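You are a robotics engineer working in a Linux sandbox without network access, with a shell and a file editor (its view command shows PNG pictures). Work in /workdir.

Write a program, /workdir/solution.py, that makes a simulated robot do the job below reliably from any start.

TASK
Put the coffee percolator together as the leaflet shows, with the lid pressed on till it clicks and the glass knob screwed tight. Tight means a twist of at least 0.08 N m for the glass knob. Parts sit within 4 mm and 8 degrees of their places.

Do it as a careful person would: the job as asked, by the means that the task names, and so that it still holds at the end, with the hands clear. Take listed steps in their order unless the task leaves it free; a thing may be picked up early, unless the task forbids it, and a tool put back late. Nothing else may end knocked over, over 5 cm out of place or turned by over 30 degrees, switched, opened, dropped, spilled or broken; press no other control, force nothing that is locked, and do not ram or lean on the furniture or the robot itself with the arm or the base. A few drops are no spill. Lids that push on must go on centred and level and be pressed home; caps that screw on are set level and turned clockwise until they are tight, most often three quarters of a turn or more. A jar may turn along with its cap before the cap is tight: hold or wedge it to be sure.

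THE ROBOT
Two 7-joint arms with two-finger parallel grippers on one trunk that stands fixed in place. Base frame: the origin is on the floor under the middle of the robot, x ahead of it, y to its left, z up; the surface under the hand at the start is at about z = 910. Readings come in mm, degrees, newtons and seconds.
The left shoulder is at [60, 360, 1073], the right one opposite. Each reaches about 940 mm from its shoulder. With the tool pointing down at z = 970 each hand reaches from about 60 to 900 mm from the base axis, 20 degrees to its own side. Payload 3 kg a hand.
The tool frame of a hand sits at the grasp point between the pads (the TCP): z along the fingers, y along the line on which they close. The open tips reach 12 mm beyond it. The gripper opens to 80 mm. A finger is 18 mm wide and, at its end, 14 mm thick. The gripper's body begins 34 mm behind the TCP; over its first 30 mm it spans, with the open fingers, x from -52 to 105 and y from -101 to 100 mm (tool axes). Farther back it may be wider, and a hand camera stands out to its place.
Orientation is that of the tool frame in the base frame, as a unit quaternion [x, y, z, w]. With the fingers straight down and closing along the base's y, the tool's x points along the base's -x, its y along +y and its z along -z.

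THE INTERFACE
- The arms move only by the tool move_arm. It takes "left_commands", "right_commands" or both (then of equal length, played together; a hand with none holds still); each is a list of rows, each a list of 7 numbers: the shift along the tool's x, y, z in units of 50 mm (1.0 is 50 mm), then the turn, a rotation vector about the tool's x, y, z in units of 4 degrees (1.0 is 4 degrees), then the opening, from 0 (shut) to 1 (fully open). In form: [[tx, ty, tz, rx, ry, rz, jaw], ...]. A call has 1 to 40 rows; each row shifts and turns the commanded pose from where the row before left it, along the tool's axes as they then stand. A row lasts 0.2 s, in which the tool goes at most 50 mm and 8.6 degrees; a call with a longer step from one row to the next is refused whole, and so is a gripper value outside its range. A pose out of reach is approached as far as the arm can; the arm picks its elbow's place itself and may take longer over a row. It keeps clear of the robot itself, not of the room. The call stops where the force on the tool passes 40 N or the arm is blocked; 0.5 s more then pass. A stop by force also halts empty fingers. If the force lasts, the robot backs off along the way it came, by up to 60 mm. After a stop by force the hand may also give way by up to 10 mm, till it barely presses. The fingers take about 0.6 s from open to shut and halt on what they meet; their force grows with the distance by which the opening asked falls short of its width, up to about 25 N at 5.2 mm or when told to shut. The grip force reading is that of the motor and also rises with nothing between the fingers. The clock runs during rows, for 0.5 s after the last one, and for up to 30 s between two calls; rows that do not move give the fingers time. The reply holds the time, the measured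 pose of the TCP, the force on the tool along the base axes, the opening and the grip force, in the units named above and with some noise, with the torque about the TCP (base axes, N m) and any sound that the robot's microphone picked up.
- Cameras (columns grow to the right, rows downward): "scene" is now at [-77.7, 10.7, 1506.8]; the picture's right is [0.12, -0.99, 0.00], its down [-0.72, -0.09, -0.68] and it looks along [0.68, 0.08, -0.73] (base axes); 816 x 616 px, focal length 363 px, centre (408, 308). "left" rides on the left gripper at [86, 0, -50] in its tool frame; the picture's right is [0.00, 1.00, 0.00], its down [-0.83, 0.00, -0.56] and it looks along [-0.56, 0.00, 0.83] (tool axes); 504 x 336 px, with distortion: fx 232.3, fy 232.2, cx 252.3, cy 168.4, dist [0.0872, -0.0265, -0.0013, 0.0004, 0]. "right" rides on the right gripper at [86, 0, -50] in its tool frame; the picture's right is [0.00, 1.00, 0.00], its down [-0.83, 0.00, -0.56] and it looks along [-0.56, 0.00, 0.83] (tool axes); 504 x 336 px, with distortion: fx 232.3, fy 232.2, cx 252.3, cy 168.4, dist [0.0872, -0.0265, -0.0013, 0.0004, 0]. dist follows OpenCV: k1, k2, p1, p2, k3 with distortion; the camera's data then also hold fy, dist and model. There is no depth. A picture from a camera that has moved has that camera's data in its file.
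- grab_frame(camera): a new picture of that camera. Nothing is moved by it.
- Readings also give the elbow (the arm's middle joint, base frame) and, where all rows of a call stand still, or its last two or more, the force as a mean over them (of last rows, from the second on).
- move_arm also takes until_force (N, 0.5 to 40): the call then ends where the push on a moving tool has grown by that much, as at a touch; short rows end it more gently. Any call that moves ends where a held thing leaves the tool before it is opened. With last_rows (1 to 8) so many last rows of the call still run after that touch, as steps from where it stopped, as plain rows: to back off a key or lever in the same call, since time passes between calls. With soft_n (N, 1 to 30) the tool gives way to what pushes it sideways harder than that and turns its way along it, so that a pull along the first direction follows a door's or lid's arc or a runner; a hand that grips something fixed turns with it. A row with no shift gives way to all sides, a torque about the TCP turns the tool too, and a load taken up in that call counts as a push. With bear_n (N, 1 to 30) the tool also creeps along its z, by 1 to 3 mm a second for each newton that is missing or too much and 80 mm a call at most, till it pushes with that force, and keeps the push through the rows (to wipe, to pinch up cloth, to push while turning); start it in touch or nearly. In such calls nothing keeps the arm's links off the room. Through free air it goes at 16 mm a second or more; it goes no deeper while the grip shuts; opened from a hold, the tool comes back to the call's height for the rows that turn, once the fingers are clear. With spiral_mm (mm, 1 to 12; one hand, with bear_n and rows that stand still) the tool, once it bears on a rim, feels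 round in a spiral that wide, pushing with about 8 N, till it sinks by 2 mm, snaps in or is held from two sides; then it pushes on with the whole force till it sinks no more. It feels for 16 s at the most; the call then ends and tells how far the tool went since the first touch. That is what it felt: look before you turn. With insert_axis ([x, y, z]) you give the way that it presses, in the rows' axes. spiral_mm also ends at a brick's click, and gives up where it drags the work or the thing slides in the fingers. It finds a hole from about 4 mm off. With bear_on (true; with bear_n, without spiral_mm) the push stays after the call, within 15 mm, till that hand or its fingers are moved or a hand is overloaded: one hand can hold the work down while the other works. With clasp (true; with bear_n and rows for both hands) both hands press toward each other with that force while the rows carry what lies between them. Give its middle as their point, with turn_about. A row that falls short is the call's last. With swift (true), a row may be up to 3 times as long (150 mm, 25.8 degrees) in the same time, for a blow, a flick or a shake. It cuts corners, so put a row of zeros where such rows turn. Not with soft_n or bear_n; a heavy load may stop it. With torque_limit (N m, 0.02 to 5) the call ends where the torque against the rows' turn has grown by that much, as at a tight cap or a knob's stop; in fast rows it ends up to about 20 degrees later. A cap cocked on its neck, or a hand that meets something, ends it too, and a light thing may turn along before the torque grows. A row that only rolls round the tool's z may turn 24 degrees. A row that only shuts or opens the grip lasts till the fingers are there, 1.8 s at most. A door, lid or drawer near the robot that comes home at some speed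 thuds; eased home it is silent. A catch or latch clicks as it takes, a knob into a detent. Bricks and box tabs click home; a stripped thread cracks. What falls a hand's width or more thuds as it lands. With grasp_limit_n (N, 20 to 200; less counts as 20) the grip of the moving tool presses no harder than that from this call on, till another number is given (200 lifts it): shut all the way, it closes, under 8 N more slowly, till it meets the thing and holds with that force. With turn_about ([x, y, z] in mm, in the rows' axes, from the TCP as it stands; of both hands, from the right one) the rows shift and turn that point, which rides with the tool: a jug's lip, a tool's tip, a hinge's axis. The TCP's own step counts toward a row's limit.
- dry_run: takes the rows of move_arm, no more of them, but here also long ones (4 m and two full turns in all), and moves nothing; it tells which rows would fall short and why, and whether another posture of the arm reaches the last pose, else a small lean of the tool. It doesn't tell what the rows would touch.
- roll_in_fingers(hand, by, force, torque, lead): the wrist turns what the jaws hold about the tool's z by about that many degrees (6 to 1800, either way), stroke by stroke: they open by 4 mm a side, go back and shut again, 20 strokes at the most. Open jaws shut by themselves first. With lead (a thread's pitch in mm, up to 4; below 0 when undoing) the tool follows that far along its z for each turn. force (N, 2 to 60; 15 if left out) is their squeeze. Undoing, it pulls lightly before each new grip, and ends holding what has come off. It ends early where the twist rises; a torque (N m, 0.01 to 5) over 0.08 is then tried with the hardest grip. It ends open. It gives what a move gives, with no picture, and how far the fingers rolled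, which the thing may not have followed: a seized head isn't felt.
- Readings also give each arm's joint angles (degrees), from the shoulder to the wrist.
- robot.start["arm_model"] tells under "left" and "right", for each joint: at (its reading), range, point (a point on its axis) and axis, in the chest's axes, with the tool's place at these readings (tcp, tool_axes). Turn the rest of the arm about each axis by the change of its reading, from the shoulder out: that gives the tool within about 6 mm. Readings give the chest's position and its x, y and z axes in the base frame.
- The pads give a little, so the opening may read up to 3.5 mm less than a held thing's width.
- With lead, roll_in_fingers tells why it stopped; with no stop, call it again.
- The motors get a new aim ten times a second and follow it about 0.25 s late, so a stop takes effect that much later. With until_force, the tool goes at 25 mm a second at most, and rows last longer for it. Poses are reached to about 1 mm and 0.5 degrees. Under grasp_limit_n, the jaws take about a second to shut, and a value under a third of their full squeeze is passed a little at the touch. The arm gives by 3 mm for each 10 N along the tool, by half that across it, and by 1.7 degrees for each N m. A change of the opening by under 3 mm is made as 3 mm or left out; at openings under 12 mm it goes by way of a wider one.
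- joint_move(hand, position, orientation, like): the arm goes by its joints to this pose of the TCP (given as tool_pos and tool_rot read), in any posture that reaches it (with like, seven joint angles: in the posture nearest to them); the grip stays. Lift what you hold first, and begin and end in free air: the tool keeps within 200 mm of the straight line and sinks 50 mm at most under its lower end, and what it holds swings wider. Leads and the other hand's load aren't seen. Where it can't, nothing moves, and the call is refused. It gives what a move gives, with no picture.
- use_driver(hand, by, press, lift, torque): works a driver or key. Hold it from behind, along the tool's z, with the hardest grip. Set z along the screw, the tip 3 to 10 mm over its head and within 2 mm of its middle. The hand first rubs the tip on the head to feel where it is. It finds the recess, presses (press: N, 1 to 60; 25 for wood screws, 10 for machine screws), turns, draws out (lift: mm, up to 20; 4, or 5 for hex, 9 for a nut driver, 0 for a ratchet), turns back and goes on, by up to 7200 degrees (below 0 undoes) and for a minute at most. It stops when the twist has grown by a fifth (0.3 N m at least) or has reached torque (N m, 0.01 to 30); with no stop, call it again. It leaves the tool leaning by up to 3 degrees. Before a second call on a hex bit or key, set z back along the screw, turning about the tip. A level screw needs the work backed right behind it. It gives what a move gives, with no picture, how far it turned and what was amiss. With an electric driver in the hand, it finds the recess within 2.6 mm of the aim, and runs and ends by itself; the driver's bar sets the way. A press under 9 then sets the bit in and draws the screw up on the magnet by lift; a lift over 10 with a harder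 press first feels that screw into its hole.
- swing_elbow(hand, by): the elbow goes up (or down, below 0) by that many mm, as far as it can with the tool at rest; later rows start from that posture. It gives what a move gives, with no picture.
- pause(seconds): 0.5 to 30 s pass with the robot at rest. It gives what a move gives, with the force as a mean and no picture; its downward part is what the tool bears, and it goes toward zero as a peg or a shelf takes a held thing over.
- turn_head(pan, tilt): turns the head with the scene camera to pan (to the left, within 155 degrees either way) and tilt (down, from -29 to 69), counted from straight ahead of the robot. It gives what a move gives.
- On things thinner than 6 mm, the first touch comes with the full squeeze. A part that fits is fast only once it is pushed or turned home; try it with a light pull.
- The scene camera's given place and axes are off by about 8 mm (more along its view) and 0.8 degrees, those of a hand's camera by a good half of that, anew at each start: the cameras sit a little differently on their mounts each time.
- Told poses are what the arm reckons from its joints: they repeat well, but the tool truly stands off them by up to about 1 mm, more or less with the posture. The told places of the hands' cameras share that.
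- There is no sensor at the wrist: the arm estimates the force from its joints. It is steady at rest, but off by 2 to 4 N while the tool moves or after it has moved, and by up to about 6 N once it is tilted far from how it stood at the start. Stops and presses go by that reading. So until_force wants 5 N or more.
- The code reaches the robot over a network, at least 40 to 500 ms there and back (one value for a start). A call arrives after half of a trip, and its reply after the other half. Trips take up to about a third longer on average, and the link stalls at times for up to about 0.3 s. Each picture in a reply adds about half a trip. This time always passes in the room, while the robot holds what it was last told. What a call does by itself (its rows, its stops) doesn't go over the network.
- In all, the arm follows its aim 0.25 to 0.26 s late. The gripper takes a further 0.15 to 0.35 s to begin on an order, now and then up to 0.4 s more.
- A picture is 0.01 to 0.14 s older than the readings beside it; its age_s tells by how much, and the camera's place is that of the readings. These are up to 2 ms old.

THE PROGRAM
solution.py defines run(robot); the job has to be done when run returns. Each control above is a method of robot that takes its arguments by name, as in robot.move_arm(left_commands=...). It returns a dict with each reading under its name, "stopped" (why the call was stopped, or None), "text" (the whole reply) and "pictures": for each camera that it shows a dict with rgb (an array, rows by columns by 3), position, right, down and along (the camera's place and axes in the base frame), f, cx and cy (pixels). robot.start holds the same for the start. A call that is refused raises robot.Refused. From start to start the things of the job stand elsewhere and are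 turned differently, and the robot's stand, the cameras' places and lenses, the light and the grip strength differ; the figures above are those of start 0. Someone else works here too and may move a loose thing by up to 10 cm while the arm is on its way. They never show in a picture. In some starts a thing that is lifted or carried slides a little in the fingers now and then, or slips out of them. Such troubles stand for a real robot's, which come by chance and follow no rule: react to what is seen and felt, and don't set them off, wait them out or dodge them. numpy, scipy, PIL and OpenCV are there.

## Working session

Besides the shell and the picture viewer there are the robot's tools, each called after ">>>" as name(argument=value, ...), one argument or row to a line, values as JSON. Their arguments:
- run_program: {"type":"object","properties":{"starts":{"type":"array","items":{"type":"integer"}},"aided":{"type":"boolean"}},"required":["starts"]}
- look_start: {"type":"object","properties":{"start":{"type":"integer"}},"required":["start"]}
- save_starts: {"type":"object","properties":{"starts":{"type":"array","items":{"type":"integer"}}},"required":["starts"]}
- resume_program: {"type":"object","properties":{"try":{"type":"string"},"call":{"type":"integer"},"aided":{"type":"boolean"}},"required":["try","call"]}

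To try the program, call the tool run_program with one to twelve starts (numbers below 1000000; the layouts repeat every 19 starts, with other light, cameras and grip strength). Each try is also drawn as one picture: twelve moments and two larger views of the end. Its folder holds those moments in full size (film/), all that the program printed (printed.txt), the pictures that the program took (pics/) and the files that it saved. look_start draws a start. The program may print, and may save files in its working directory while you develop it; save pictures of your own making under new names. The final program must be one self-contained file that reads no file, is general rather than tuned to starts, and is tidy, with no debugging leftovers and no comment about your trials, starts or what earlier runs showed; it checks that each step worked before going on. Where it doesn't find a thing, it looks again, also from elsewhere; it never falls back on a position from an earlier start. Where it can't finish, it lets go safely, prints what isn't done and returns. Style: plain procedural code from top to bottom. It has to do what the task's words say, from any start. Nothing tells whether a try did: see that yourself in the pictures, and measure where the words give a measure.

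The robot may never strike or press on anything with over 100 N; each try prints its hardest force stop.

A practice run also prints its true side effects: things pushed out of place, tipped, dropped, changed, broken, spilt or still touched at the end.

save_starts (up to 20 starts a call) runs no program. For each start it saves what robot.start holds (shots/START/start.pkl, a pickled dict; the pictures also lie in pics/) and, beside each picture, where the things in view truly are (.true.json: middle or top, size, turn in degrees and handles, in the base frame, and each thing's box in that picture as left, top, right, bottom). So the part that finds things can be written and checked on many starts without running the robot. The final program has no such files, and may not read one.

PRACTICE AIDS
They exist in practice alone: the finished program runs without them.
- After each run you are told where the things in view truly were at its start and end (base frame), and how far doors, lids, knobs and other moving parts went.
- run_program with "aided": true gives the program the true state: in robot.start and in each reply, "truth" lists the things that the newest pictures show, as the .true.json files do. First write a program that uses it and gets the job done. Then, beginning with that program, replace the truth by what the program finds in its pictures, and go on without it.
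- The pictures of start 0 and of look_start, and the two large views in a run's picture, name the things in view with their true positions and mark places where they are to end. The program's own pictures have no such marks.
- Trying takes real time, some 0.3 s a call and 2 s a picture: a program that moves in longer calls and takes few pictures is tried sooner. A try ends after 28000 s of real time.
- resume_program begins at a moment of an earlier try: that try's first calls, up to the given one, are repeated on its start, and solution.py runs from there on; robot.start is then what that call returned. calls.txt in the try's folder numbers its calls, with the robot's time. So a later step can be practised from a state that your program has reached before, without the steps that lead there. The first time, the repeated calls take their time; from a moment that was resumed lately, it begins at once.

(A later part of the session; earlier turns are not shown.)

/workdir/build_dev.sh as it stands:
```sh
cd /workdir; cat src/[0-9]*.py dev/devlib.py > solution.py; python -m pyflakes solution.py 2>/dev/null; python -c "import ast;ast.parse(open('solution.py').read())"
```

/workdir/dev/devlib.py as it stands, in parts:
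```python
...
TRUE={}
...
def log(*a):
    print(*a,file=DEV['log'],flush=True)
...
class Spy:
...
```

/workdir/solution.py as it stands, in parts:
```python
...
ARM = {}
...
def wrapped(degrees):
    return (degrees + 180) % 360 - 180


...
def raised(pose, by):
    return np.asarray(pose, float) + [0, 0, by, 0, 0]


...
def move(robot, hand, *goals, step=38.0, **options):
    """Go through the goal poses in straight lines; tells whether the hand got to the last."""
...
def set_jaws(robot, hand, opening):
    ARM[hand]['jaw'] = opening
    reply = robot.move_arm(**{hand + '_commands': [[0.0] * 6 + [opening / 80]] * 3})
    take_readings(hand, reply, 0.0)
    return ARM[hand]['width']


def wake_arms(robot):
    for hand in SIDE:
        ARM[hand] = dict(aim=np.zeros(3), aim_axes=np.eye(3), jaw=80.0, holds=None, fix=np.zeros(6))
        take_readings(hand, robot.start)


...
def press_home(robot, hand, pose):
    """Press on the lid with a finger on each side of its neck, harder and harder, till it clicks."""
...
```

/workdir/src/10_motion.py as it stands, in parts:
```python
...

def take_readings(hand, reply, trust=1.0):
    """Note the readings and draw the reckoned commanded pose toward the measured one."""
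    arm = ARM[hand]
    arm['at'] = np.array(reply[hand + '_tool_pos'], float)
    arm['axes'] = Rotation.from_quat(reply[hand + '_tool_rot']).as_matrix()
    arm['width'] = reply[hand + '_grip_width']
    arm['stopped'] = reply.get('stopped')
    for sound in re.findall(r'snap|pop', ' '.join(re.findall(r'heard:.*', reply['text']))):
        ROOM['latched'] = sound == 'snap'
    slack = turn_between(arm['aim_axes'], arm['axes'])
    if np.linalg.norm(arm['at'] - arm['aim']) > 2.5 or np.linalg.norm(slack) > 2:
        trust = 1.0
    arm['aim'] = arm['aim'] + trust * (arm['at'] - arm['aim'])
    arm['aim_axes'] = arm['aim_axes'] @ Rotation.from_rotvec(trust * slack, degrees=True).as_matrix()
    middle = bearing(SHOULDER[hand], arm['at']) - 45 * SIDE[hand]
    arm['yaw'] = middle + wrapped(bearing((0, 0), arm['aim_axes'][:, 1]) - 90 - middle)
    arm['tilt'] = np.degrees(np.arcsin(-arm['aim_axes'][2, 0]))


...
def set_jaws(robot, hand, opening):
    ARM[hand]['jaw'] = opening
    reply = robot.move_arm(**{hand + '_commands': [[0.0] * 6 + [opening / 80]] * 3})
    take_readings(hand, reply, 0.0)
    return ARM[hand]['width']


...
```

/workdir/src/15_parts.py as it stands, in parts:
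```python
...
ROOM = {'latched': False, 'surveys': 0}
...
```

>>> run_program(
  starts=[99,100,101,102],
  aided=true,
)

```text
start 99: the program crashed; ended at 13 s after 5 calls; force stops 0; side effects: none; picture: runs/019_start99/film.png
truly, at the start (base frame, mm): percolator pot middle [785.0, 83.0, 977.0], turned -90.0 degrees; pump stem middle [821.0, 246.0, 976.0], turned -111.0 degrees; basket spring middle [782.0, 344.0, 918.0], turned -113.0 degrees; coffee basket middle [677.0, 318.0, 933.0], turned -142.0 degrees; spreader plate middle [658.0, 45.0, 918.0], turned 76.0 degrees; percolator lid middle [775.0, -253.0, 925.0], turned -137.0 degrees; glass knob middle [731.0, -133.0, 925.0], turned 146.0 degrees
truly, at the end (base frame, mm): percolator pot middle [785.0, 83.0, 977.0], turned -90.0 degrees; pump stem middle [821.0, 246.0, 976.0], turned -111.0 degrees; basket spring middle [782.0, 344.0, 918.0], turned -113.0 degrees; coffee basket middle [677.0, 318.0, 933.0], turned -142.0 degrees; spreader plate middle [658.0, 45.0, 918.0], turned 76.0 degrees; percolator lid middle [775.0, -253.0, 925.0], turned -137.0 degrees; glass knob middle [731.0, -133.0, 925.0], turned 146.0 degrees; thursday lid of the morning pill organizer middle [895.0, 184.0, 936.0], turned to -0.0 degrees (shut 0.0, open 110.0); friday lid of the morning pill organizer middle [895.0, 148.0, 936.0], turned to -0.0 degrees (shut 0.0, open 110.0); wednesday lid of the morning pill organizer middle [895.0, 220.0, 936.0], turned to -0.0 degrees (shut 0.0, open 110.0); saturday lid of the morning pill organizer middle [895.0, 112.0, 936.0], turned to -0.0 degrees (shut 0.0, open 110.0); tuesday lid of the morning pill organizer middle [895.0, 256.0, 936.0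], turned to -0.0 degrees (shut 0.0, open 110.0); monday lid of the morning pill organizer middle [895.0, 292.0, 936.0], turned to -0.0 degrees (shut 0.0, open 110.0); morning pill organizer middle [900.0, 220.0, 922.0], turned -90.0 degrees
truly, parts that move: thursday lid of the morning pill organizer turns from 0 (shut) to 110 (open) degrees: -0 at the start, -0 to -0 on the way, -0 at the end; friday lid of the morning pill organizer turns from 0 (shut) to 110 (open) degrees: -0 at the start, -0 to -0 on the way, -0 at the end; wednesday lid of the morning pill organizer turns from 0 (shut) to 110 (open) degrees: -0 at the start, -0 to -0 on the way, -0 at the end; saturday lid of the morning pill organizer turns from 0 (shut) to 110 (open) degrees: -0 at the start, -0 to -0 on the way, -0 at the end; tuesday lid of the morning pill organizer turns from 0 (shut) to 110 (open) degrees: -0 at the start, -0 to -0 on the way, -0 at the end; monday lid of the morning pill organizer turns from 0 (shut) to 110 (open) degrees: -0 at the start, -0 to -0 on the way, -0 at the end
Traceback (most recent call last):
  File "solution.py", line 1227, in run
    _run(Spy(robot))
    ~~~~^^^^^^^^^^^^
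  File "solution.py", line 1171, in run
    views = survey(robot)
  File "solution.py", line 634, in survey
    views.append(look(robot, hand))
                 ~~~~^^^^^^^^^^^^^
  File "solution.py", line 611, in look
    reply = robot.grab_frame(camera=hand)
  File "solution.py", line 1215, in call
    arm={k:v for k,v in ARM.get(cam,{}).items()}; arm['at']=np.array(r[cam+'_tool_pos'],float)
                                                                     ~^^^^^^^^^^^^^^^^^
KeyError: 'left_tool_pos'

start 100: the program crashed; ended at 12 s after 5 calls; force stops 0; side effects: none; picture: runs/019_start100/film.png
truly, at the start (base frame, mm): percolator pot middle [615.0, 116.0, 977.0], turned -90.0 degrees; pump stem middle [496.0, 243.0, 976.0], turned 87.0 degrees; basket spring middle [614.0, -44.0, 918.0], turned -161.0 degrees; coffee basket middle [668.0, 319.0, 933.0], turned 8.0 degrees; spreader plate middle [502.0, -37.0, 918.0], turned 84.0 degrees; percolator lid middle [610.0, -171.0, 925.0], turned -112.0 degrees; glass knob middle [499.0, 131.0, 925.0], turned 29.0 degrees; thursday lid of the morning pill organizer middle [745.0, 234.0, 936.0], turned to -0.0 degrees (shut 0.0, open 110.0); wednesday lid of the morning pill organizer middle [745.0, 270.0, 936.0], turned to -0.0 degrees (shut 0.0, open 110.0); friday lid of the morning pill organizer middle [745.0, 198.0, 936.0], turned to -0.0 degrees (shut 0.0, open 110.0); tuesday lid of the morning pill organizer middle [745.0, 306.0, 936.0], turned to -0.0 degrees (shut 0.0, open 110.0); saturday lid of the morning pill organizer middle [745.0, 162.0, 936.0], turned to -0.0 degrees (shut 0.0, open 110.0); monday lid of the morning pill organizer middle [745.0, 342.0, 936.0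], turned to -0.0 degrees (shut 0.0, open 110.0); probe thermometer middle [740.0, -75.0, 920.0], turned -90.0 degrees; thermometer button middle [740.0, 14.0, 933.0], slid to -0.0 (shut 0.0, open 4.0); morning pill organizer middle [750.0, 270.0, 922.0], turned -90.0 degrees
truly, at the end (base frame, mm): percolator pot middle [615.0, 116.0, 977.0], turned -90.0 degrees; pump stem middle [496.0, 243.0, 976.0], turned 87.0 degrees; basket spring middle [614.0, -44.0, 918.0], turned -161.0 degrees; coffee basket middle [668.0, 319.0, 933.0], turned 8.0 degrees; spreader plate middle [502.0, -37.0, 918.0], turned 84.0 degrees; percolator lid middle [610.0, -171.0, 925.0], turned -112.0 degrees; glass knob middle [499.0, 131.0, 925.0], turned 29.0 degrees; saturday lid of the morning pill organizer middle [745.0, 162.0, 936.0], turned to -0.0 degrees (shut 0.0, open 110.0); friday lid of the morning pill organizer middle [745.0, 198.0, 936.0], turned to -0.0 degrees (shut 0.0, open 110.0); thursday lid of the morning pill organizer middle [745.0, 234.0, 936.0], turned to -0.0 degrees (shut 0.0, open 110.0); wednesday lid of the morning pill organizer middle [745.0, 270.0, 936.0], turned to -0.0 degrees (shut 0.0, open 110.0); tuesday lid of the morning pill organizer middle [745.0, 306.0, 936.0], turned to -0.0 degrees (shut 0.0, open 110.0); morning pill organizer middle [750.0, 270.0, 922.0], turned -90.0 degrees; thermometer button middle [740.0, 14.0, 933.0], slid to -0.0 (shut 0.0, open 4.0); monday lid of the morning pill organizer middle [745.0, 342.0, 936.0], turned to -0.0 degrees (shut 0.0, open 110.0); sunday lid of the morning pill organizer middle [745.0, 378.0, 936.0], turned to -0.0 degrees (shut 0.0, open 110.0)
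truly, parts that move: thursday lid of the morning pill organizer turns from 0 (shut) to 110 (open) degrees: -0 at the start, -0 to -0 on the way, -0 at the end; wednesday lid of the morning pill organizer turns from 0 (shut) to 110 (open) degrees: -0 at the start, -0 to -0 on the way, -0 at the end; friday lid of the morning pill organizer turns from 0 (shut) to 110 (open) degrees: -0 at the start, -0 to -0 on the way, -0 at the end; tuesday lid of the morning pill organizer turns from 0 (shut) to 110 (open) degrees: -0 at the start, -0 to -0 on the way, -0 at the end; saturday lid of the morning pill organizer turns from 0 (shut) to 110 (open) degrees: -0 at the start, -0 to -0 on the way, -0 at the end; monday lid of the morning pill organizer turns from 0 (shut) to 110 (open) degrees: -0 at the start, -0 to -0 on the way, -0 at the end; thermometer button slides from 0 (shut) to 4 (open) mm: -0 at the start, -0 to -0 on the way, -0 at the end; sunday lid of the morning pill organizer turns from 0 (shut) to 110 (open) degrees: -0 at the start, -0 to -0 on the way, -0 at the end
Traceback (most recent call last):
  File "solution.py", line 1227, in run
    _run(Spy(robot))
    ~~~~^^^^^^^^^^^^
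  File "solution.py", line 1171, in run
    views = survey(robot)
  File "solution.py", line 634, in survey
    views.append(look(robot, hand))
                 ~~~~^^^^^^^^^^^^^
  File "solution.py", line 611, in look
    reply = robot.grab_frame(camera=hand)
  File "solution.py", line 1215, in call
    arm={k:v for k,v in ARM.get(cam,{}).items()}; arm['at']=np.array(r[cam+'_tool_pos'],float)
                                                                     ~^^^^^^^^^^^^^^^^^
KeyError: 'left_tool_pos'

start 101: the program crashed; ended at 11 s after 5 calls; force stops 0; side effects: none; picture: runs/019_start101/film.png
truly, at the start (base frame, mm): percolator pot middle [716.0, -52.0, 977.0], turned -93.0 degrees; pump stem middle [761.0, 120.0, 976.0], turned -119.0 degrees; basket spring middle [661.0, 286.0, 918.0], turned -40.0 degrees; coffee basket middle [643.0, 199.0, 933.0], turned -96.0 degrees; spreader plate middle [591.0, -104.0, 918.0], turned 126.0 degrees; percolator lid middle [730.0, -334.0, 925.0], turned 19.0 degrees; glass knob middle [768.0, -235.0, 925.0], turned -84.0 degrees; monday lid of the morning pill organizer middle [845.0, 192.0, 936.0], turned to -0.0 degrees (shut 0.0, open 110.0); tuesday lid of the morning pill organizer middle [845.0, 156.0, 936.0], turned to -0.0 degrees (shut 0.0, open 110.0); sunday lid of the morning pill organizer middle [845.0, 228.0, 936.0], turned to -0.0 degrees (shut 0.0, open 110.0); wednesday lid of the morning pill organizer middle [845.0, 120.0, 936.0], turned to -0.0 degrees (shut 0.0, open 110.0); thursday lid of the morning pill organizer middle [845.0, 84.0, 936.0], turned to -0.0 degrees (shut 0.0, open 110.0); morning pill organizer middle [850.0, 120.0, 922.0], turned -90.0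 degrees; friday lid of the morning pill organizer middle [845.0, 48.0, 936.0], turned to -0.0 degrees (shut 0.0, open 110.0); saturday lid of the morning pill organizer middle [845.0, 12.0, 936.0], turned to -0.0 degrees (shut 0.0, open 110.0)
truly, at the end (base frame, mm): percolator pot middle [716.0, -52.0, 977.0], turned -93.0 degrees; pump stem middle [761.0, 120.0, 976.0], turned -119.0 degrees; basket spring middle [661.0, 286.0, 918.0], turned -40.0 degrees; coffee basket middle [643.0, 199.0, 933.0], turned -96.0 degrees; spreader plate middle [591.0, -104.0, 918.0], turned 126.0 degrees; percolator lid middle [730.0, -334.0, 925.0], turned 19.0 degrees; glass knob middle [768.0, -235.0, 925.0], turned -84.0 degrees; tuesday lid of the morning pill organizer middle [845.0, 156.0, 936.0], turned to -0.0 degrees (shut 0.0, open 110.0); monday lid of the morning pill organizer middle [845.0, 192.0, 936.0], turned to -0.0 degrees (shut 0.0, open 110.0); wednesday lid of the morning pill organizer middle [845.0, 120.0, 936.0], turned to -0.0 degrees (shut 0.0, open 110.0); sunday lid of the morning pill organizer middle [845.0, 228.0, 936.0], turned to -0.0 degrees (shut 0.0, open 110.0); thursday lid of the morning pill organizer middle [845.0, 84.0, 936.0], turned to -0.0 degrees (shut 0.0, open 110.0); friday lid of the morning pill organizer middle [845.0, 48.0, 936.0], turned to -0.0 degrees (shut 0.0, open 110.0); morning pill organizer middle [850.0, 120.0, 922.0], turned -90.0 degrees; saturday lid of the morning pill organizer middle [845.0, 12.0, 936.0], turned to -0.0 degrees (shut 0.0, open 110.0)
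truly, parts that move: monday lid of the morning pill organizer turns from 0 (shut) to 110 (open) degrees: -0 at the start, -0 to -0 on the way, -0 at the end; tuesday lid of the morning pill organizer turns from 0 (shut) to 110 (open) degrees: -0 at the start, -0 to -0 on the way, -0 at the end; sunday lid of the morning pill organizer turns from 0 (shut) to 110 (open) degrees: -0 at the start, -0 to -0 on the way, -0 at the end; wednesday lid of the morning pill organizer turns from 0 (shut) to 110 (open) degrees: -0 at the start, -0 to -0 on the way, -0 at the end; thursday lid of the morning pill organizer turns from 0 (shut) to 110 (open) degrees: -0 at the start, -0 to -0 on the way, -0 at the end; friday lid of the morning pill organizer turns from 0 (shut) to 110 (open) degrees: -0 at the start, -0 to -0 on the way, -0 at the end; saturday lid of the morning pill organizer turns from 0 (shut) to 110 (open) degrees: -0 at the start, -0 to -0 on the way, -0 at the end
Traceback (most recent call last):
  File "solution.py", line 1227, in run
    _run(Spy(robot))
    ~~~~^^^^^^^^^^^^
  File "solution.py", line 1171, in run
    views = survey(robot)
  File "solution.py", line 634, in survey
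    views.append(look(robot, hand))
                 ~~~~^^^^^^^^^^^^^
  File "solution.py", line 611, in look
    reply = robot.grab_frame(camera=hand)
  File "solution.py", line 1215, in call
    arm={k:v for k,v in ARM.get(cam,{}).items()}; arm['at']=np.array(r[cam+'_tool_pos'],float)
                                                                     ~^^^^^^^^^^^^^^^^^
KeyError: 'left_tool_pos'

start 102: the program crashed; ended at 11 s after 5 calls; force stops 0; side effects: none; picture: runs/019_start102/film.png
truly, at the start (base frame, mm): percolator pot middle [633.0, 160.0, 977.0], turned 145.0 degrees; pump stem middle [711.0, 424.0, 976.0], turned -116.0 degrees; basket spring middle [667.0, 11.0, 918.0], turned 94.0 degrees; coffee basket middle [563.0, 464.0, 933.0], turned -84.0 degrees; spreader plate middle [565.0, -5.0, 918.0], turned -154.0 degrees; percolator lid middle [688.0, -161.0, 925.0], turned 114.0 degrees; glass knob middle [554.0, -175.0, 925.0], turned -110.0 degrees; friday lid of the morning pill organizer middle [795.0, 248.0, 936.0], turned to -0.0 degrees (shut 0.0, open 110.0); thursday lid of the morning pill organizer middle [795.0, 284.0, 936.0], turned to -0.0 degrees (shut 0.0, open 110.0); saturday lid of the morning pill organizer middle [795.0, 212.0, 936.0], turned to -0.0 degrees (shut 0.0, open 110.0); wednesday lid of the morning pill organizer middle [795.0, 320.0, 936.0], turned to -0.0 degrees (shut 0.0, open 110.0); tuesday lid of the morning pill organizer middle [795.0, 356.0, 936.0], turned to -0.0 degrees (shut 0.0, open 110.0); morning pill organizer middle [800.0, 320.0, 922.0], turned -90.0 degrees; monday lid of the morning pill organizer middle [795.0, 392.0, 936.0], turned to -0.0 degrees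 (shut 0.0, open 110.0); sunday lid of the morning pill organizer middle [795.0, 428.0, 936.0], turned to -0.0 degrees (shut 0.0, open 110.0); thermometer button middle [790.0, 64.0, 933.0], slid to -0.0 (shut 0.0, open 4.0)
truly, at the end (base frame, mm): percolator pot middle [633.0, 160.0, 977.0], turned 145.0 degrees; pump stem middle [711.0, 424.0, 976.0], turned -116.0 degrees; basket spring middle [667.0, 11.0, 918.0], turned 94.0 degrees; coffee basket middle [563.0, 464.0, 933.0], turned -84.0 degrees; spreader plate middle [565.0, -5.0, 918.0], turned -154.0 degrees; percolator lid middle [688.0, -161.0, 925.0], turned 114.0 degrees; glass knob middle [554.0, -175.0, 925.0], turned -110.0 degrees; saturday lid of the morning pill organizer middle [795.0, 212.0, 936.0], turned to -0.0 degrees (shut 0.0, open 110.0); friday lid of the morning pill organizer middle [795.0, 248.0, 936.0], turned to -0.0 degrees (shut 0.0, open 110.0); thermometer button middle [790.0, 64.0, 933.0], slid to -0.0 (shut 0.0, open 4.0); thursday lid of the morning pill organizer middle [795.0, 284.0, 936.0], turned to -0.0 degrees (shut 0.0, open 110.0); wednesday lid of the morning pill organizer middle [795.0, 320.0, 936.0], turned to -0.0 degrees (shut 0.0, open 110.0); probe thermometer middle [790.0, -25.0, 920.0], turned -90.0 degrees; tuesday lid of the morning pill organizer middle [795.0, 356.0, 936.0], turned to -0.0 degrees (shut 0.0, open 110.0); morning pill organizer middle [800.0, 320.0, 922.0], turned -90.0 degrees; monday lid of the morning pill organizer middle [795.0, 392.0, 936.0], turned to -0.0 degrees (shut 0.0, open 110.0)
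truly, parts that move: friday lid of the morning pill organizer turns from 0 (shut) to 110 (open) degrees: -0 at the start, -0 to -0 on the way, -0 at the end; thursday lid of the morning pill organizer turns from 0 (shut) to 110 (open) degrees: -0 at the start, -0 to -0 on the way, -0 at the end; saturday lid of the morning pill organizer turns from 0 (shut) to 110 (open) degrees: -0 at the start, -0 to -0 on the way, -0 at the end; wednesday lid of the morning pill organizer turns from 0 (shut) to 110 (open) degrees: -0 at the start, -0 to -0 on the way, -0 at the end; tuesday lid of the morning pill organizer turns from 0 (shut) to 110 (open) degrees: -0 at the start, -0 to -0 on the way, -0 at the end; monday lid of the morning pill organizer turns from 0 (shut) to 110 (open) degrees: -0 at the start, -0 to -0 on the way, -0 at the end; sunday lid of the morning pill organizer turns from 0 (shut) to 110 (open) degrees: -0 at the start, -0 to -0 on the way, -0 at the end; thermometer button slides from 0 (shut) to 4 (open) mm: -0 at the start, -0 to -0 on the way, -0 at the end
Traceback (most recent call last):
  File "solution.py", line 1227, in run
    _run(Spy(robot))
    ~~~~^^^^^^^^^^^^
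  File "solution.py", line 1171, in run
    views = survey(robot)
  File "solution.py", line 634, in survey
    views.append(look(robot, hand))
                 ~~~~^^^^^^^^^^^^^
  File "solution.py", line 611, in look
    reply = robot.grab_frame(camera=hand)
  File "solution.py", line 1215, in call
    arm={k:v for k,v in ARM.get(cam,{}).items()}; arm['at']=np.array(r[cam+'_tool_pos'],float)
                                                                     ~^^^^^^^^^^^^^^^^^
KeyError: 'left_tool_pos'
```

```bash
cd /workdir && python - <<'E'
p='src/10_motion.py'; s=open(p).read()
s=s.replace("""    for sound in re.findall(r'snap|pop', ' '.join(re.findall(r'heard:.*', reply['text']))):
        ROOM['latched'] = sound == 'snap'
""","    listen(reply)\n")
s=s.replace('''def take_readings(''','''def listen(reply):
    """The lid snaps as it latches and pops as it comes loose."""
    for sound in re.findall(r'snap|pop', ' '.join(re.findall(r'heard:.*', reply['text']))):
        ROOM['latched'] = sound == 'snap'


def take_readings(''')
open(p,'w').write(s)
p='src/40_look.py'; s=open(p).read()
s=s.replace("    take_readings(hand, reply, 0.0)\n","    listen(reply)\n")
open(p,'w').write(s)
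p='dev/devlib.py'; s=open(p).read()
s=s.replace("; arm['at']=np.array(r[cam+'_tool_pos'],float)","")
open(p,'w').write(s)
E
sh build_dev.sh; rm -r runs/019*
cat > tools/sum.sh <<'E'
for d in "$@"; do echo "== $d"; grep -h "^depth\|^latched\|LOST\| roll \|reach\|thud\|^grasp\|^END\|left the\|slip\|BIG\|None\|blocked\|leant\|^found\|^sits\|^tip\|other arm\|pop" /workdir/runs/$d/log.txt | grep -v "^room.*None" | sed 's/F \[.*\] Tz//; s/{.hand.*lead.: 3}//; s/np.float64//g; s/\.0\b//g' | cut -c1-${W:-170}; done
E
```

```text
(no output)
```

>>> run_program(
  starts=[100],
  aided=true,
)

```text
start 100: the program ran to its end; ended at 467 s after 195 calls; force stops 0; side effects: none; picture: runs/020_start100/film.png
truly, at the start (base frame, mm): percolator pot middle [615.0, 116.0, 977.0], turned -90.0 degrees; pump stem middle [496.0, 243.0, 976.0], turned 87.0 degrees; basket spring middle [614.0, -44.0, 918.0], turned -161.0 degrees; coffee basket middle [668.0, 319.0, 933.0], turned 8.0 degrees; spreader plate middle [502.0, -37.0, 918.0], turned 84.0 degrees; percolator lid middle [610.0, -171.0, 925.0], turned -112.0 degrees; glass knob middle [499.0, 131.0, 925.0], turned 29.0 degrees; thursday lid of the morning pill organizer middle [745.0, 234.0, 936.0], turned to -0.0 degrees (shut 0.0, open 110.0); wednesday lid of the morning pill organizer middle [745.0, 270.0, 936.0], turned to -0.0 degrees (shut 0.0, open 110.0); friday lid of the morning pill organizer middle [745.0, 198.0, 936.0], turned to -0.0 degrees (shut 0.0, open 110.0); tuesday lid of the morning pill organizer middle [745.0, 306.0, 936.0], turned to -0.0 degrees (shut 0.0, open 110.0); saturday lid of the morning pill organizer middle [745.0, 162.0, 936.0], turned to -0.0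 degrees (shut 0.0, open 110.0); monday lid of the morning pill organizer middle [745.0, 342.0, 936.0], turned to -0.0 degrees (shut 0.0, open 110.0); probe thermometer middle [740.0, -75.0, 920.0], turned -90.0 degrees; thermometer button middle [740.0, 14.0, 933.0], slid to -0.0 (shut 0.0, open 4.0); morning pill organizer middle [750.0, 270.0, 922.0], turned -90.0 degrees
truly, at the end (base frame, mm): percolator pot middle [615.0, 114.0, 977.0], turned -97.0 degrees; percolator lid middle [615.0, 117.0, 1055.0], turned -14.0 degrees; glass knob middle [615.0, 117.0, 1078.0], turned -106.0 degrees; salad plate middle [545.0, -610.0, 921.0], turned -90.0 degrees
truly, parts that move: thursday lid of the morning pill organizer turns from 0 (shut) to 110 (open) degrees: -0 at the start, -0 to -0 on the way, -0 at the end; wednesday lid of the morning pill organizer turns from 0 (shut) to 110 (open) degrees: -0 at the start, -0 to -0 on the way, -0 at the end; friday lid of the morning pill organizer turns from 0 (shut) to 110 (open) degrees: -0 at the start, -0 to -0 on the way, -0 at the end; tuesday lid of the morning pill organizer turns from 0 (shut) to 110 (open) degrees: -0 at the start, -0 to -0 on the way, -0 at the end; saturday lid of the morning pill organizer turns from 0 (shut) to 110 (open) degrees: -0 at the start, -0 to -0 on the way, -0 at the end; monday lid of the morning pill organizer turns from 0 (shut) to 110 (open) degrees: -0 at the start, -0 to -0 on the way, -0 at the end; thermometer button slides from 0 (shut) to 4 (open) mm: -0 at the start, -0 to -0 on the way, -0 at the end; sunday lid of the morning pill organizer turns from 0 (shut) to 110 (open) degrees: -0 at the start, -0 to -0 on the way, -0 at the end
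```

```bash
cd /workdir && cat runs/020_start100/printed.txt; W=220 sh tools/sum.sh 020_start100; grep "^spot" runs/020_start100/log.txt | sed 's/\[.*\]//' | tr '\n' ';'; grep -n "snap" runs/020_start100/log.txt | cut -c1-200
```

```text
== 020_start100
found 270 {'pot': ([616, 118], 0.88), 'lid': ([610, -172], 0.76), 'basket': ([670, 319], 0.81), 'plate': ([502, -38], 0.88), 'stem': ([496, 242], 0.72), 'knob': ([500, 130], 0.87), 'spring': ([614, -46], 0.82)}
grasp stem 4 left [ 495.5  242.5 1030.3  -60.1    0. ] True
depth stem -0.1
tip 0.62 [ 1.1 -0.1  0. ] err 0.4 -0.6
grasp spring 11 left [614.  -45.5 924.3 -51.2   0. ] True
tip 0.55 [1. 0. 0.] err 0.8 -0.5
depth spring -0.4
tip 0.56 [1.  0.1 0. ] err 0.2 -0.4
grasp basket 7 left [669.5 319.  951.3  11.2   0. ] True
tip 0.54 [ 1.1 -0.2  0. ] err 0.8 -0.5
depth basket 0.1
sits basket 0.5 [ 0.9 -0.2 70. ]
grasp plate 5 right [501.5 -38.  927.3  81.1   0. ] True
tip 0.41 [1.2 0.  0. ] err -0.1 0.2
depth plate -0.2
sits plate 0.51 [  1.1  -0.2 115. ]
grasp lid 5 right [ 609.5 -171.5  941.3   78.9    0. ] True
depth lid 6.8
sits lid 0.34 [  0.   0. 129.]
latched True
grasp knob 13 left [500.  130.  931.3 -42.6   0. ] True
depth knob 0.2
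sits knob 0.26 [  0.6  -0.2 157. ]
178 roll l [613.9, 116.9, 1084.5] y-113 t0.4 r0.2  -0.08 w 51.1 t 392.2  ['fingers rolled: 360', 'strokes: 4']
180 roll l [614.4, 117.1, 1084.3] y-123 t0.3 r0.3  0.02 w 51.1 t 405.6  ['fingers rolled: 2', 'strokes: 2', 'stopped: the twist at the wrist rose to the torque asked for']
182 roll l [614.5, 117.2, 1084.2] y57 t-0.4 r-0.5  -0.01 w 33.1 t 428  ['heard: pop', 'fingers rolled: 0', 'strokes: 3', 'stopped: it has come off its thread and is still held']
latched True
189 roll l [616, 118.8, 1084.9] y-118 t0.1 r0.1  0 w 50.7 t 453.7  ['fingers rolled: 2', 'strokes: 2', 'stopped: the twist at the wrist rose to the torque asked for']
END True {'pot': [615, 114, 977, 0, -97], 'stem': [617, 116, 980, 0, -34], 'spring': [617, 116, 972, 0, 68], 'basket': [616, 116, 1002, 0, 173], 'plate': [616, 117, 1033, 0, -171], 'lid': [615, 117, 1055, 0, -14], 'knob'
spot stem 0.36  err 0.2 -0.4;spot stem 0.41  err 0.4 -0.2;spot pot 0.59  err 0.8 -1.1;spot pot 0.76  err 0.3 -0.8;spot spring 0.58  err 0.1 -0.6;spot spring 0.42  err 0.4 -0.5;spot pot 0.72  err 0.8 -0.8;spot pot 0.75  err 0.3 -0.8;spot basket 0.77  err 1.0 -0.5;spot basket 0.83  err 1.2 -0.2;spot pot 0.46  err 0.6 -0.5;spot pot 0.74  err 0.1 -0.9;spot plate 0.66  err -0.2 -0.9;spot plate 0.66  err -0.8 -1.0;spot pot 0.59  err 0.6 0.0;spot pot 0.71  err 0.6 0.1;spot lid 0.52  err 0.0 -1.1;spot lid 0.58  err -0.2 -0.9;spot pot 0.57  err 0.6 -0.4;spot pot 0.38  err 0.9 0.0;spot pot 0.49  err 0.2 -0.4;spot knob 0.51  err -0.1 -0.8;spot knob 0.47  err -0.8 -0.4;spot pot 0.45  err 0.2 -0.9;spot pot 0.26  err 0.0 -0.6;spot pot 0.26  err -0.1 -0.1;202:128 move r [616.6, 117.9, 1077.1] y-169 t-0.0 r0.0 F [-1.2, 1.5, -0.3] Tz -0.03 w 54.2 t 265.1  ['heard: snap']
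296:186 move l [614.3, 116.5, 1069.7] y-113 t0.1 r-0.1 F [0.7, -1.3, 1.4] Tz -0.04 w 44.1 t 438.7 {'until_force': 6} ['heard: snap', "stopped in row 12 (left hand): the force on the tool changed by as
```

View /workdir/runs/020_start100/film.png

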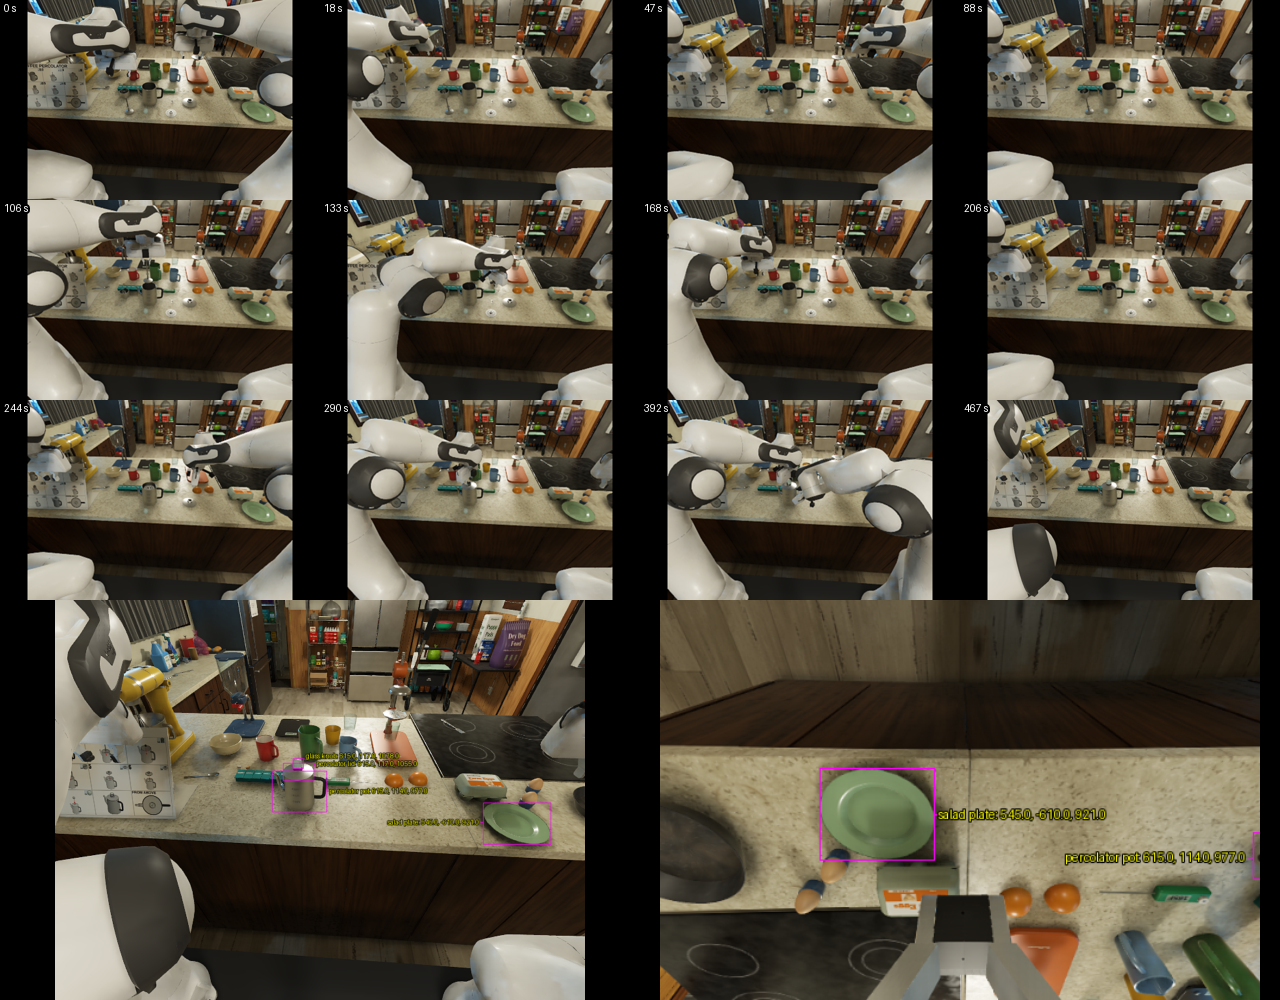

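```bash
cd /workdir && sed -n 41,200p runs/018_start20/log.txt | cut -c1-170 | sed "s/'//g; s/\.0\b//g"; grep -h "^depth lid" runs/01[234]*/log.txt | tr '\n' ' '; grep -c "" runs/01[567]_start20/log.txt
```

```text
41 move l [647.5, 43.4, 1083.6] y-120 t-0.1 r0.1 F [-0.4, -1.6, 1.2] Tz -0.09 w 43.9 t 531.2  
42 move l [647.5, 43.4, 1083.6] y-119 t-0.2 r-0 F [-0.4, -1, 0.8] Tz -0.11 w 43.9 t 532.3  
43 move l [647.4, 42.9, 1084.9] y-119 t-0.1 r-0.1 F [1.7, -1.5, 3.5] Tz -0.07 w 32.5 t 534  
44 move l [647.5, 43.1, 1084.9] y-123 t-0.1 r-0.1 F [2.4, -0.4, 1.4] Tz 0.11 w 32.5 t 536  
       [] [(pot, [647, 41, 978], 0, -101), (lid, [647, 44, 1055], 0, -156), (knob, [647, 44, 1078], 0, 157)] rel 47
46 move l [647.6, 43, 1085] y-127 t-0.1 r0.1 F [3.3, -1.6, 1.2] Tz 0.18 w 32.5 t 538.4  
       [] [(pot, [647, 41, 978], 0, -101), (lid, [647, 44, 1055], 0, -160), (knob, [647, 44, 1078], 0, 153)] rel 47
48 move l [647.6, 43.1, 1085] y-131 t-0.1 r0 F [2.8, -1.1, 3.2] Tz 0.11 w 32.5 t 540.8  
       [] [(pot, [647, 41, 978], 0, -101), (lid, [648, 44, 1055], 0, -164), (knob, [647, 44, 1078], 0, 149)] rel 47
50 move l [647.6, 43.1, 1084.9] y-135 t-0.2 r0.1 F [3.1, -2, 2.5] Tz 0.05 w 32.5 t 543.2  
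       [] [(pot, [648, 41, 978], 0, -101), (lid, [648, 44, 1055], 0, -168), (knob, [648, 44, 1078], 0, 145)] rel 47
52 move l [647.6, 43, 1084.9] y-139 t-0.2 r0.1 F [2.3, -1.3, 3] Tz 0.17 w 32.5 t 545.5  
       [] [(pot, [647, 41, 978], 0, -101), (lid, [648, 44, 1055], 0, -172), (knob, [648, 44, 1078], 0, 141)] rel 47
54 move l [647.6, 43.1, 1084.9] y-139 t-0.3 r-0 F [-0.6, -0.7, -0.1] Tz 0.04 w 43.5 t 548  
55 move l [645.9, 43.2, 1083.7] y-119 t-0.3 r0 F [0.5, -0.7, 0.5] Tz 0.01 w 43.5 t 549.6  
56 move l [646.4, 43.2, 1083.5] y-119 t-0 r-0.3 F [1.2, -0.1, 0.7] Tz 0.01 w 32.7 t 551.3  
57 move l [646.8, 43.3, 1083.5] y-123 t0 r-0.2 F [2.3, -1.7, 1.6] Tz 0.11 w 32.7 t 553.4  
       [] [(pot, [647, 42, 978], 0, -101), (lid, [647, 44, 1055], 0, -174), (knob, [647, 44, 1078], 0, 139)] rel 47
59 move l [646.2, 43.7, 1083.7] y-127 t-0.1 r0.1 F [3, -1.9, 0.4] Tz 0.18 w 32.7 t 555.8  
       [] [(pot, [647, 42, 978], 0, -100), (lid, [647, 44, 1055], 0, -178), (knob, [647, 44, 1078], 0, 135)] rel 47
61 move l [646.5, 43.5, 1083.6] y-131 t-0.1 r0 F [2.9, -1.3, 1.3] Tz 0.15 w 32.7 t 558.2  
       [] [(pot, [647, 42, 978], 0, -100), (lid, [647, 44, 1055], 0, 178), (knob, [647, 44, 1078], 0, 131)] rel 47
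63 move l [645.6, 43.5, 1083.7] y-135 t-0.1 r0 F [0.4, -0.8, 0.6] Tz -0.06 w 32.7 t 560.6  [heard: pop]
       [] [(pot, [646, 42, 977], 0, -99), (lid, [646, 44, 1055], 0, 173), (knob, [646, 44, 1078], 0, 126)] rel 47
65 move l [646.2, 43.8, 1083.4] y-139 t-0 r-0.1 F [0.3, -2.1, 1.4] Tz -0.04 w 32.7 t 563  
       [] [(pot, [646, 42, 977], 0, -99), (lid, [646, 44, 1055], 0, 170), (knob, [646, 44, 1078], 0, 123)] rel 47
67 move l [646.2, 43.8, 1083.4] y-139 t-0 r-0.1 F [0.3, -1.5, 1.3] Tz -0.03 w 43.7 t 564.7  
68 move l [646.4, 43, 1084.7] y-119 t-0 r-0.3 F [-0.4, -2, 0.2] Tz -0.19 w 43.7 t 566.4  
69 move l [646.5, 42.8, 1069.6] y-119 t0 r-0.2 F [0.9, -0.4, 1.1] Tz -0.03 w 43.7 t 569.4 {until_force: 6} [heard: snap, "stopped in row 11 (left hand): touch; the 
70 move l [647.2, 43.2, 1084] y-119 t-0.2 r0.3 F [-0.9, -0.8, 1] Tz -0.16 w 43.7 t 570.8  
71 move l [647.2, 43.8, 1114.2] y-119 t-0.2 r0.3 F [-1, -1.1, 1.2] Tz -0.13 w 43.7 t 573.3  
depth lid 5.5 depth lid 0.5 depth lid 3.8 depth lid 2.1 depth lid 0.3 depth lid 0.4 depth lid 1.0 depth lid 3.5 depth lid 0.5 depth lid 1.8 depth lid 0.4 runs/015_start20/log.txt:41
runs/016_start20/log.txt:51
runs/017_start20/log.txt:7
```

```bash
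cd /workdir && cat > build_exp.sh <<'E'
cd /workdir; cat src/[0-9]*.py dev/devlib.py dev/$1 > solution.py
E
cat > dev/x2.py <<'E'
def run(robot):
    robot=Spy(robot); wake_arms(robot); h='left'; ARM[h]['jaw']=50; ARM['right']['jaw']=0; ROOM['latched']=True
    def rows(r,**kw):
        rep=robot.move_arm(left_commands=r,**kw); take_readings(h,rep); return rep
    def ready():
        set_jaws(robot,h,44); listen(robot.grab_frame(camera=h))
        p=np.r_[TRUE['lid'][:2],1086,-113,0]
        if not ROOM['latched']: press_home(robot,h,p)
        move(robot,h,raised(p,-1))
    def roll(**kw):
        r=robot.roll_in_fingers(hand=h,**kw); take_readings(h,r); return '/'.join(re.findall(r'(?:rolled|strokes): (\d+)',r['text']))
    def twist(**kw):
        set_jaws(robot,h,0); r=rows([[0,0,0,0,0,0.25,0]]*12+[[0]*7]*3,**kw); return '%.1f'%np.hypot(*r['right_contact_force'][:2])
    conds={'roll120':lambda:roll(by=120,torque=0.14,lead=3),'roll20':lambda:roll(by=20,torque=0.14),'soft':lambda:roll(by=120,torque=0.14,force=6),
      'grip':lambda:'%.0f'%set_jaws(robot,h,0),'bear5':lambda:twist(bear_n=5),'plain':lambda:twist()}
    res={k:[] for k in conds}
    for rep in range(7):
        for k,f in conds.items():
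            ready(); a=TRUE['lid'][4]-TRUE['pot'][4]; was=ROOM['latched']; out=f(); listen(robot.grab_frame(camera=h))
            res[k].append('%s%s(%s,%d)'%('' if was else '?','ok' if ROOM['latched'] else 'POP',out,wrapped(TRUE['lid'][4]-TRUE['pot'][4]-a)))
    for k in res: print(k,' '.join(res[k]))
E
sh build_exp.sh x2.py; sed -n 188,191p runs/020_start100/calls.txt | cut -c1-150
```

```text
188 441.3 s move_arm
189 453.7 s roll_in_fingers
190 453.8 s grab_frame
191 455.2 s move_arm
```

>>> resume_program(
  try="020_start100",
  call=189,
  aided=true,
)

```text
start 100: the program ran to its end; ended at 921 s after 230 calls; force stops 0; side effects: perc knob is still touched; perc pot is still touched; picture: runs/021_start100/film.png
truly, at the start (base frame, mm): percolator pot middle [615.0, 116.0, 977.0], turned -90.0 degrees; pump stem middle [496.0, 243.0, 976.0], turned 87.0 degrees; basket spring middle [614.0, -44.0, 918.0], turned -161.0 degrees; coffee basket middle [668.0, 319.0, 933.0], turned 8.0 degrees; spreader plate middle [502.0, -37.0, 918.0], turned 84.0 degrees; percolator lid middle [610.0, -171.0, 925.0], turned -112.0 degrees; glass knob middle [499.0, 131.0, 925.0], turned 29.0 degrees; thursday lid of the morning pill organizer middle [745.0, 234.0, 936.0], turned to -0.0 degrees (shut 0.0, open 110.0); wednesday lid of the morning pill organizer middle [745.0, 270.0, 936.0], turned to -0.0 degrees (shut 0.0, open 110.0); friday lid of the morning pill organizer middle [745.0, 198.0, 936.0], turned to -0.0 degrees (shut 0.0, open 110.0); tuesday lid of the morning pill organizer middle [745.0, 306.0, 936.0], turned to -0.0 degrees (shut 0.0, open 110.0); saturday lid of the morning pill organizer middle [745.0, 162.0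, 936.0], turned to -0.0 degrees (shut 0.0, open 110.0); monday lid of the morning pill organizer middle [745.0, 342.0, 936.0], turned to -0.0 degrees (shut 0.0, open 110.0); probe thermometer middle [740.0, -75.0, 920.0], turned -90.0 degrees; thermometer button middle [740.0, 14.0, 933.0], slid to -0.0 (shut 0.0, open 4.0); morning pill organizer middle [750.0, 270.0, 922.0], turned -90.0 degrees
truly, at the end (base frame, mm): percolator pot middle [623.0, 108.0, 978.0], turned -108.0 degrees; percolator lid middle [623.0, 110.0, 1054.0], turned -159.0 degrees; glass knob middle [623.0, 110.0, 1077.0], turned 109.0 degrees; thermometer button middle [740.0, 14.0, 933.0], slid to -0.0 (shut 0.0, open 4.0); probe thermometer middle [740.0, -75.0, 920.0], turned -90.0 degrees; saturday lid of the morning pill organizer middle [745.0, 162.0, 936.0], turned to -0.0 degrees (shut 0.0, open 110.0); friday lid of the morning pill organizer middle [745.0, 198.0, 936.0], turned to -0.0 degrees (shut 0.0, open 110.0); thursday lid of the morning pill organizer middle [745.0, 234.0, 936.0], turned to -0.0 degrees (shut 0.0, open 110.0); wednesday lid of the morning pill organizer middle [745.0, 270.0, 936.0], turned to -0.0 degrees (shut 0.0, open 110.0); morning pill organizer middle [750.0, 270.0, 922.0], turned -90.0 degrees; tuesday lid of the morning pill organizer middle [745.0, 306.0, 936.0], turned to -0.0 degrees (shut 0.0, open 110.0); monday lid of the morning pill organizer middle [745.0, 342.0, 936.0], turned to -0.0 degrees (shut 0.0, open 110.0); milk pitcher middle [916.0, 98.0, 980.0], turned -140.0 degrees; sunday lid of the morning pill organizer middle [745.0, 378.0, 936.0], turned to -0.0 degrees (shut 0.0, open 110.0); cream pitcher middle [906.0, -72.0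, 960.0], turned -140.0 degrees; orange half middle [765.0, -250.0, 928.0], turned -90.0 degrees
truly, parts that move: thursday lid of the morning pill organizer turns from 0 (shut) to 110 (open) degrees: -0 at the start, -0 to -0 on the way, -0 at the end; wednesday lid of the morning pill organizer turns from 0 (shut) to 110 (open) degrees: -0 at the start, -0 to -0 on the way, -0 at the end; friday lid of the morning pill organizer turns from 0 (shut) to 110 (open) degrees: -0 at the start, -0 to -0 on the way, -0 at the end; tuesday lid of the morning pill organizer turns from 0 (shut) to 110 (open) degrees: -0 at the start, -0 to -0 on the way, -0 at the end; saturday lid of the morning pill organizer turns from 0 (shut) to 110 (open) degrees: -0 at the start, -0 to -0 on the way, -0 at the end; monday lid of the morning pill organizer turns from 0 (shut) to 110 (open) degrees: -0 at the start, -0 to -0 on the way, -0 at the end; thermometer button slides from 0 (shut) to 4 (open) mm: -0 at the start, -0 to -0 on the way, -0 at the end; sunday lid of the morning pill organizer turns from 0 (shut) to 110 (open) degrees: -0 at the start, -0 to -0 on the way, -0 at the end
roll120 ok(2/2,-2) ok(0/2,-1) ok(1/2,-2) ok(1/2,-2) ok(1/2,-2) ok(1/2,-2) ok(1/2,-1)
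roll20 ok(1/2,0) ok(1/2,1) ok(2/2,-1) ok(2/2,-1) ok(2/2,-2) ok(2/2,0) ok(2/2,-2)
soft POP(2/2,0) ok(2/2,-1) ok(2/2,-2) ok(2/2,-1) ok(2/2,-1) ok(2/2,-3) ok(2/2,-1)
grip ok(33,0) ok(33,0) ok(33,0) ok(33,0) ok(32,0) ok(33,0) ok(33,0)
bear5 ok(3.5,-9) ok(4.9,-1) ok(4.8,-7) ok(3.9,-8) ok(6.2,-9) ok(6.1,-8) ok(5.3,-8)
plain ok(3.0,-11) ok(3.8,-10) ok(4.9,-9) ok(6.0,-5) ok(4.8,-6) ok(4.7,-6) ok(4.9,-10)
```

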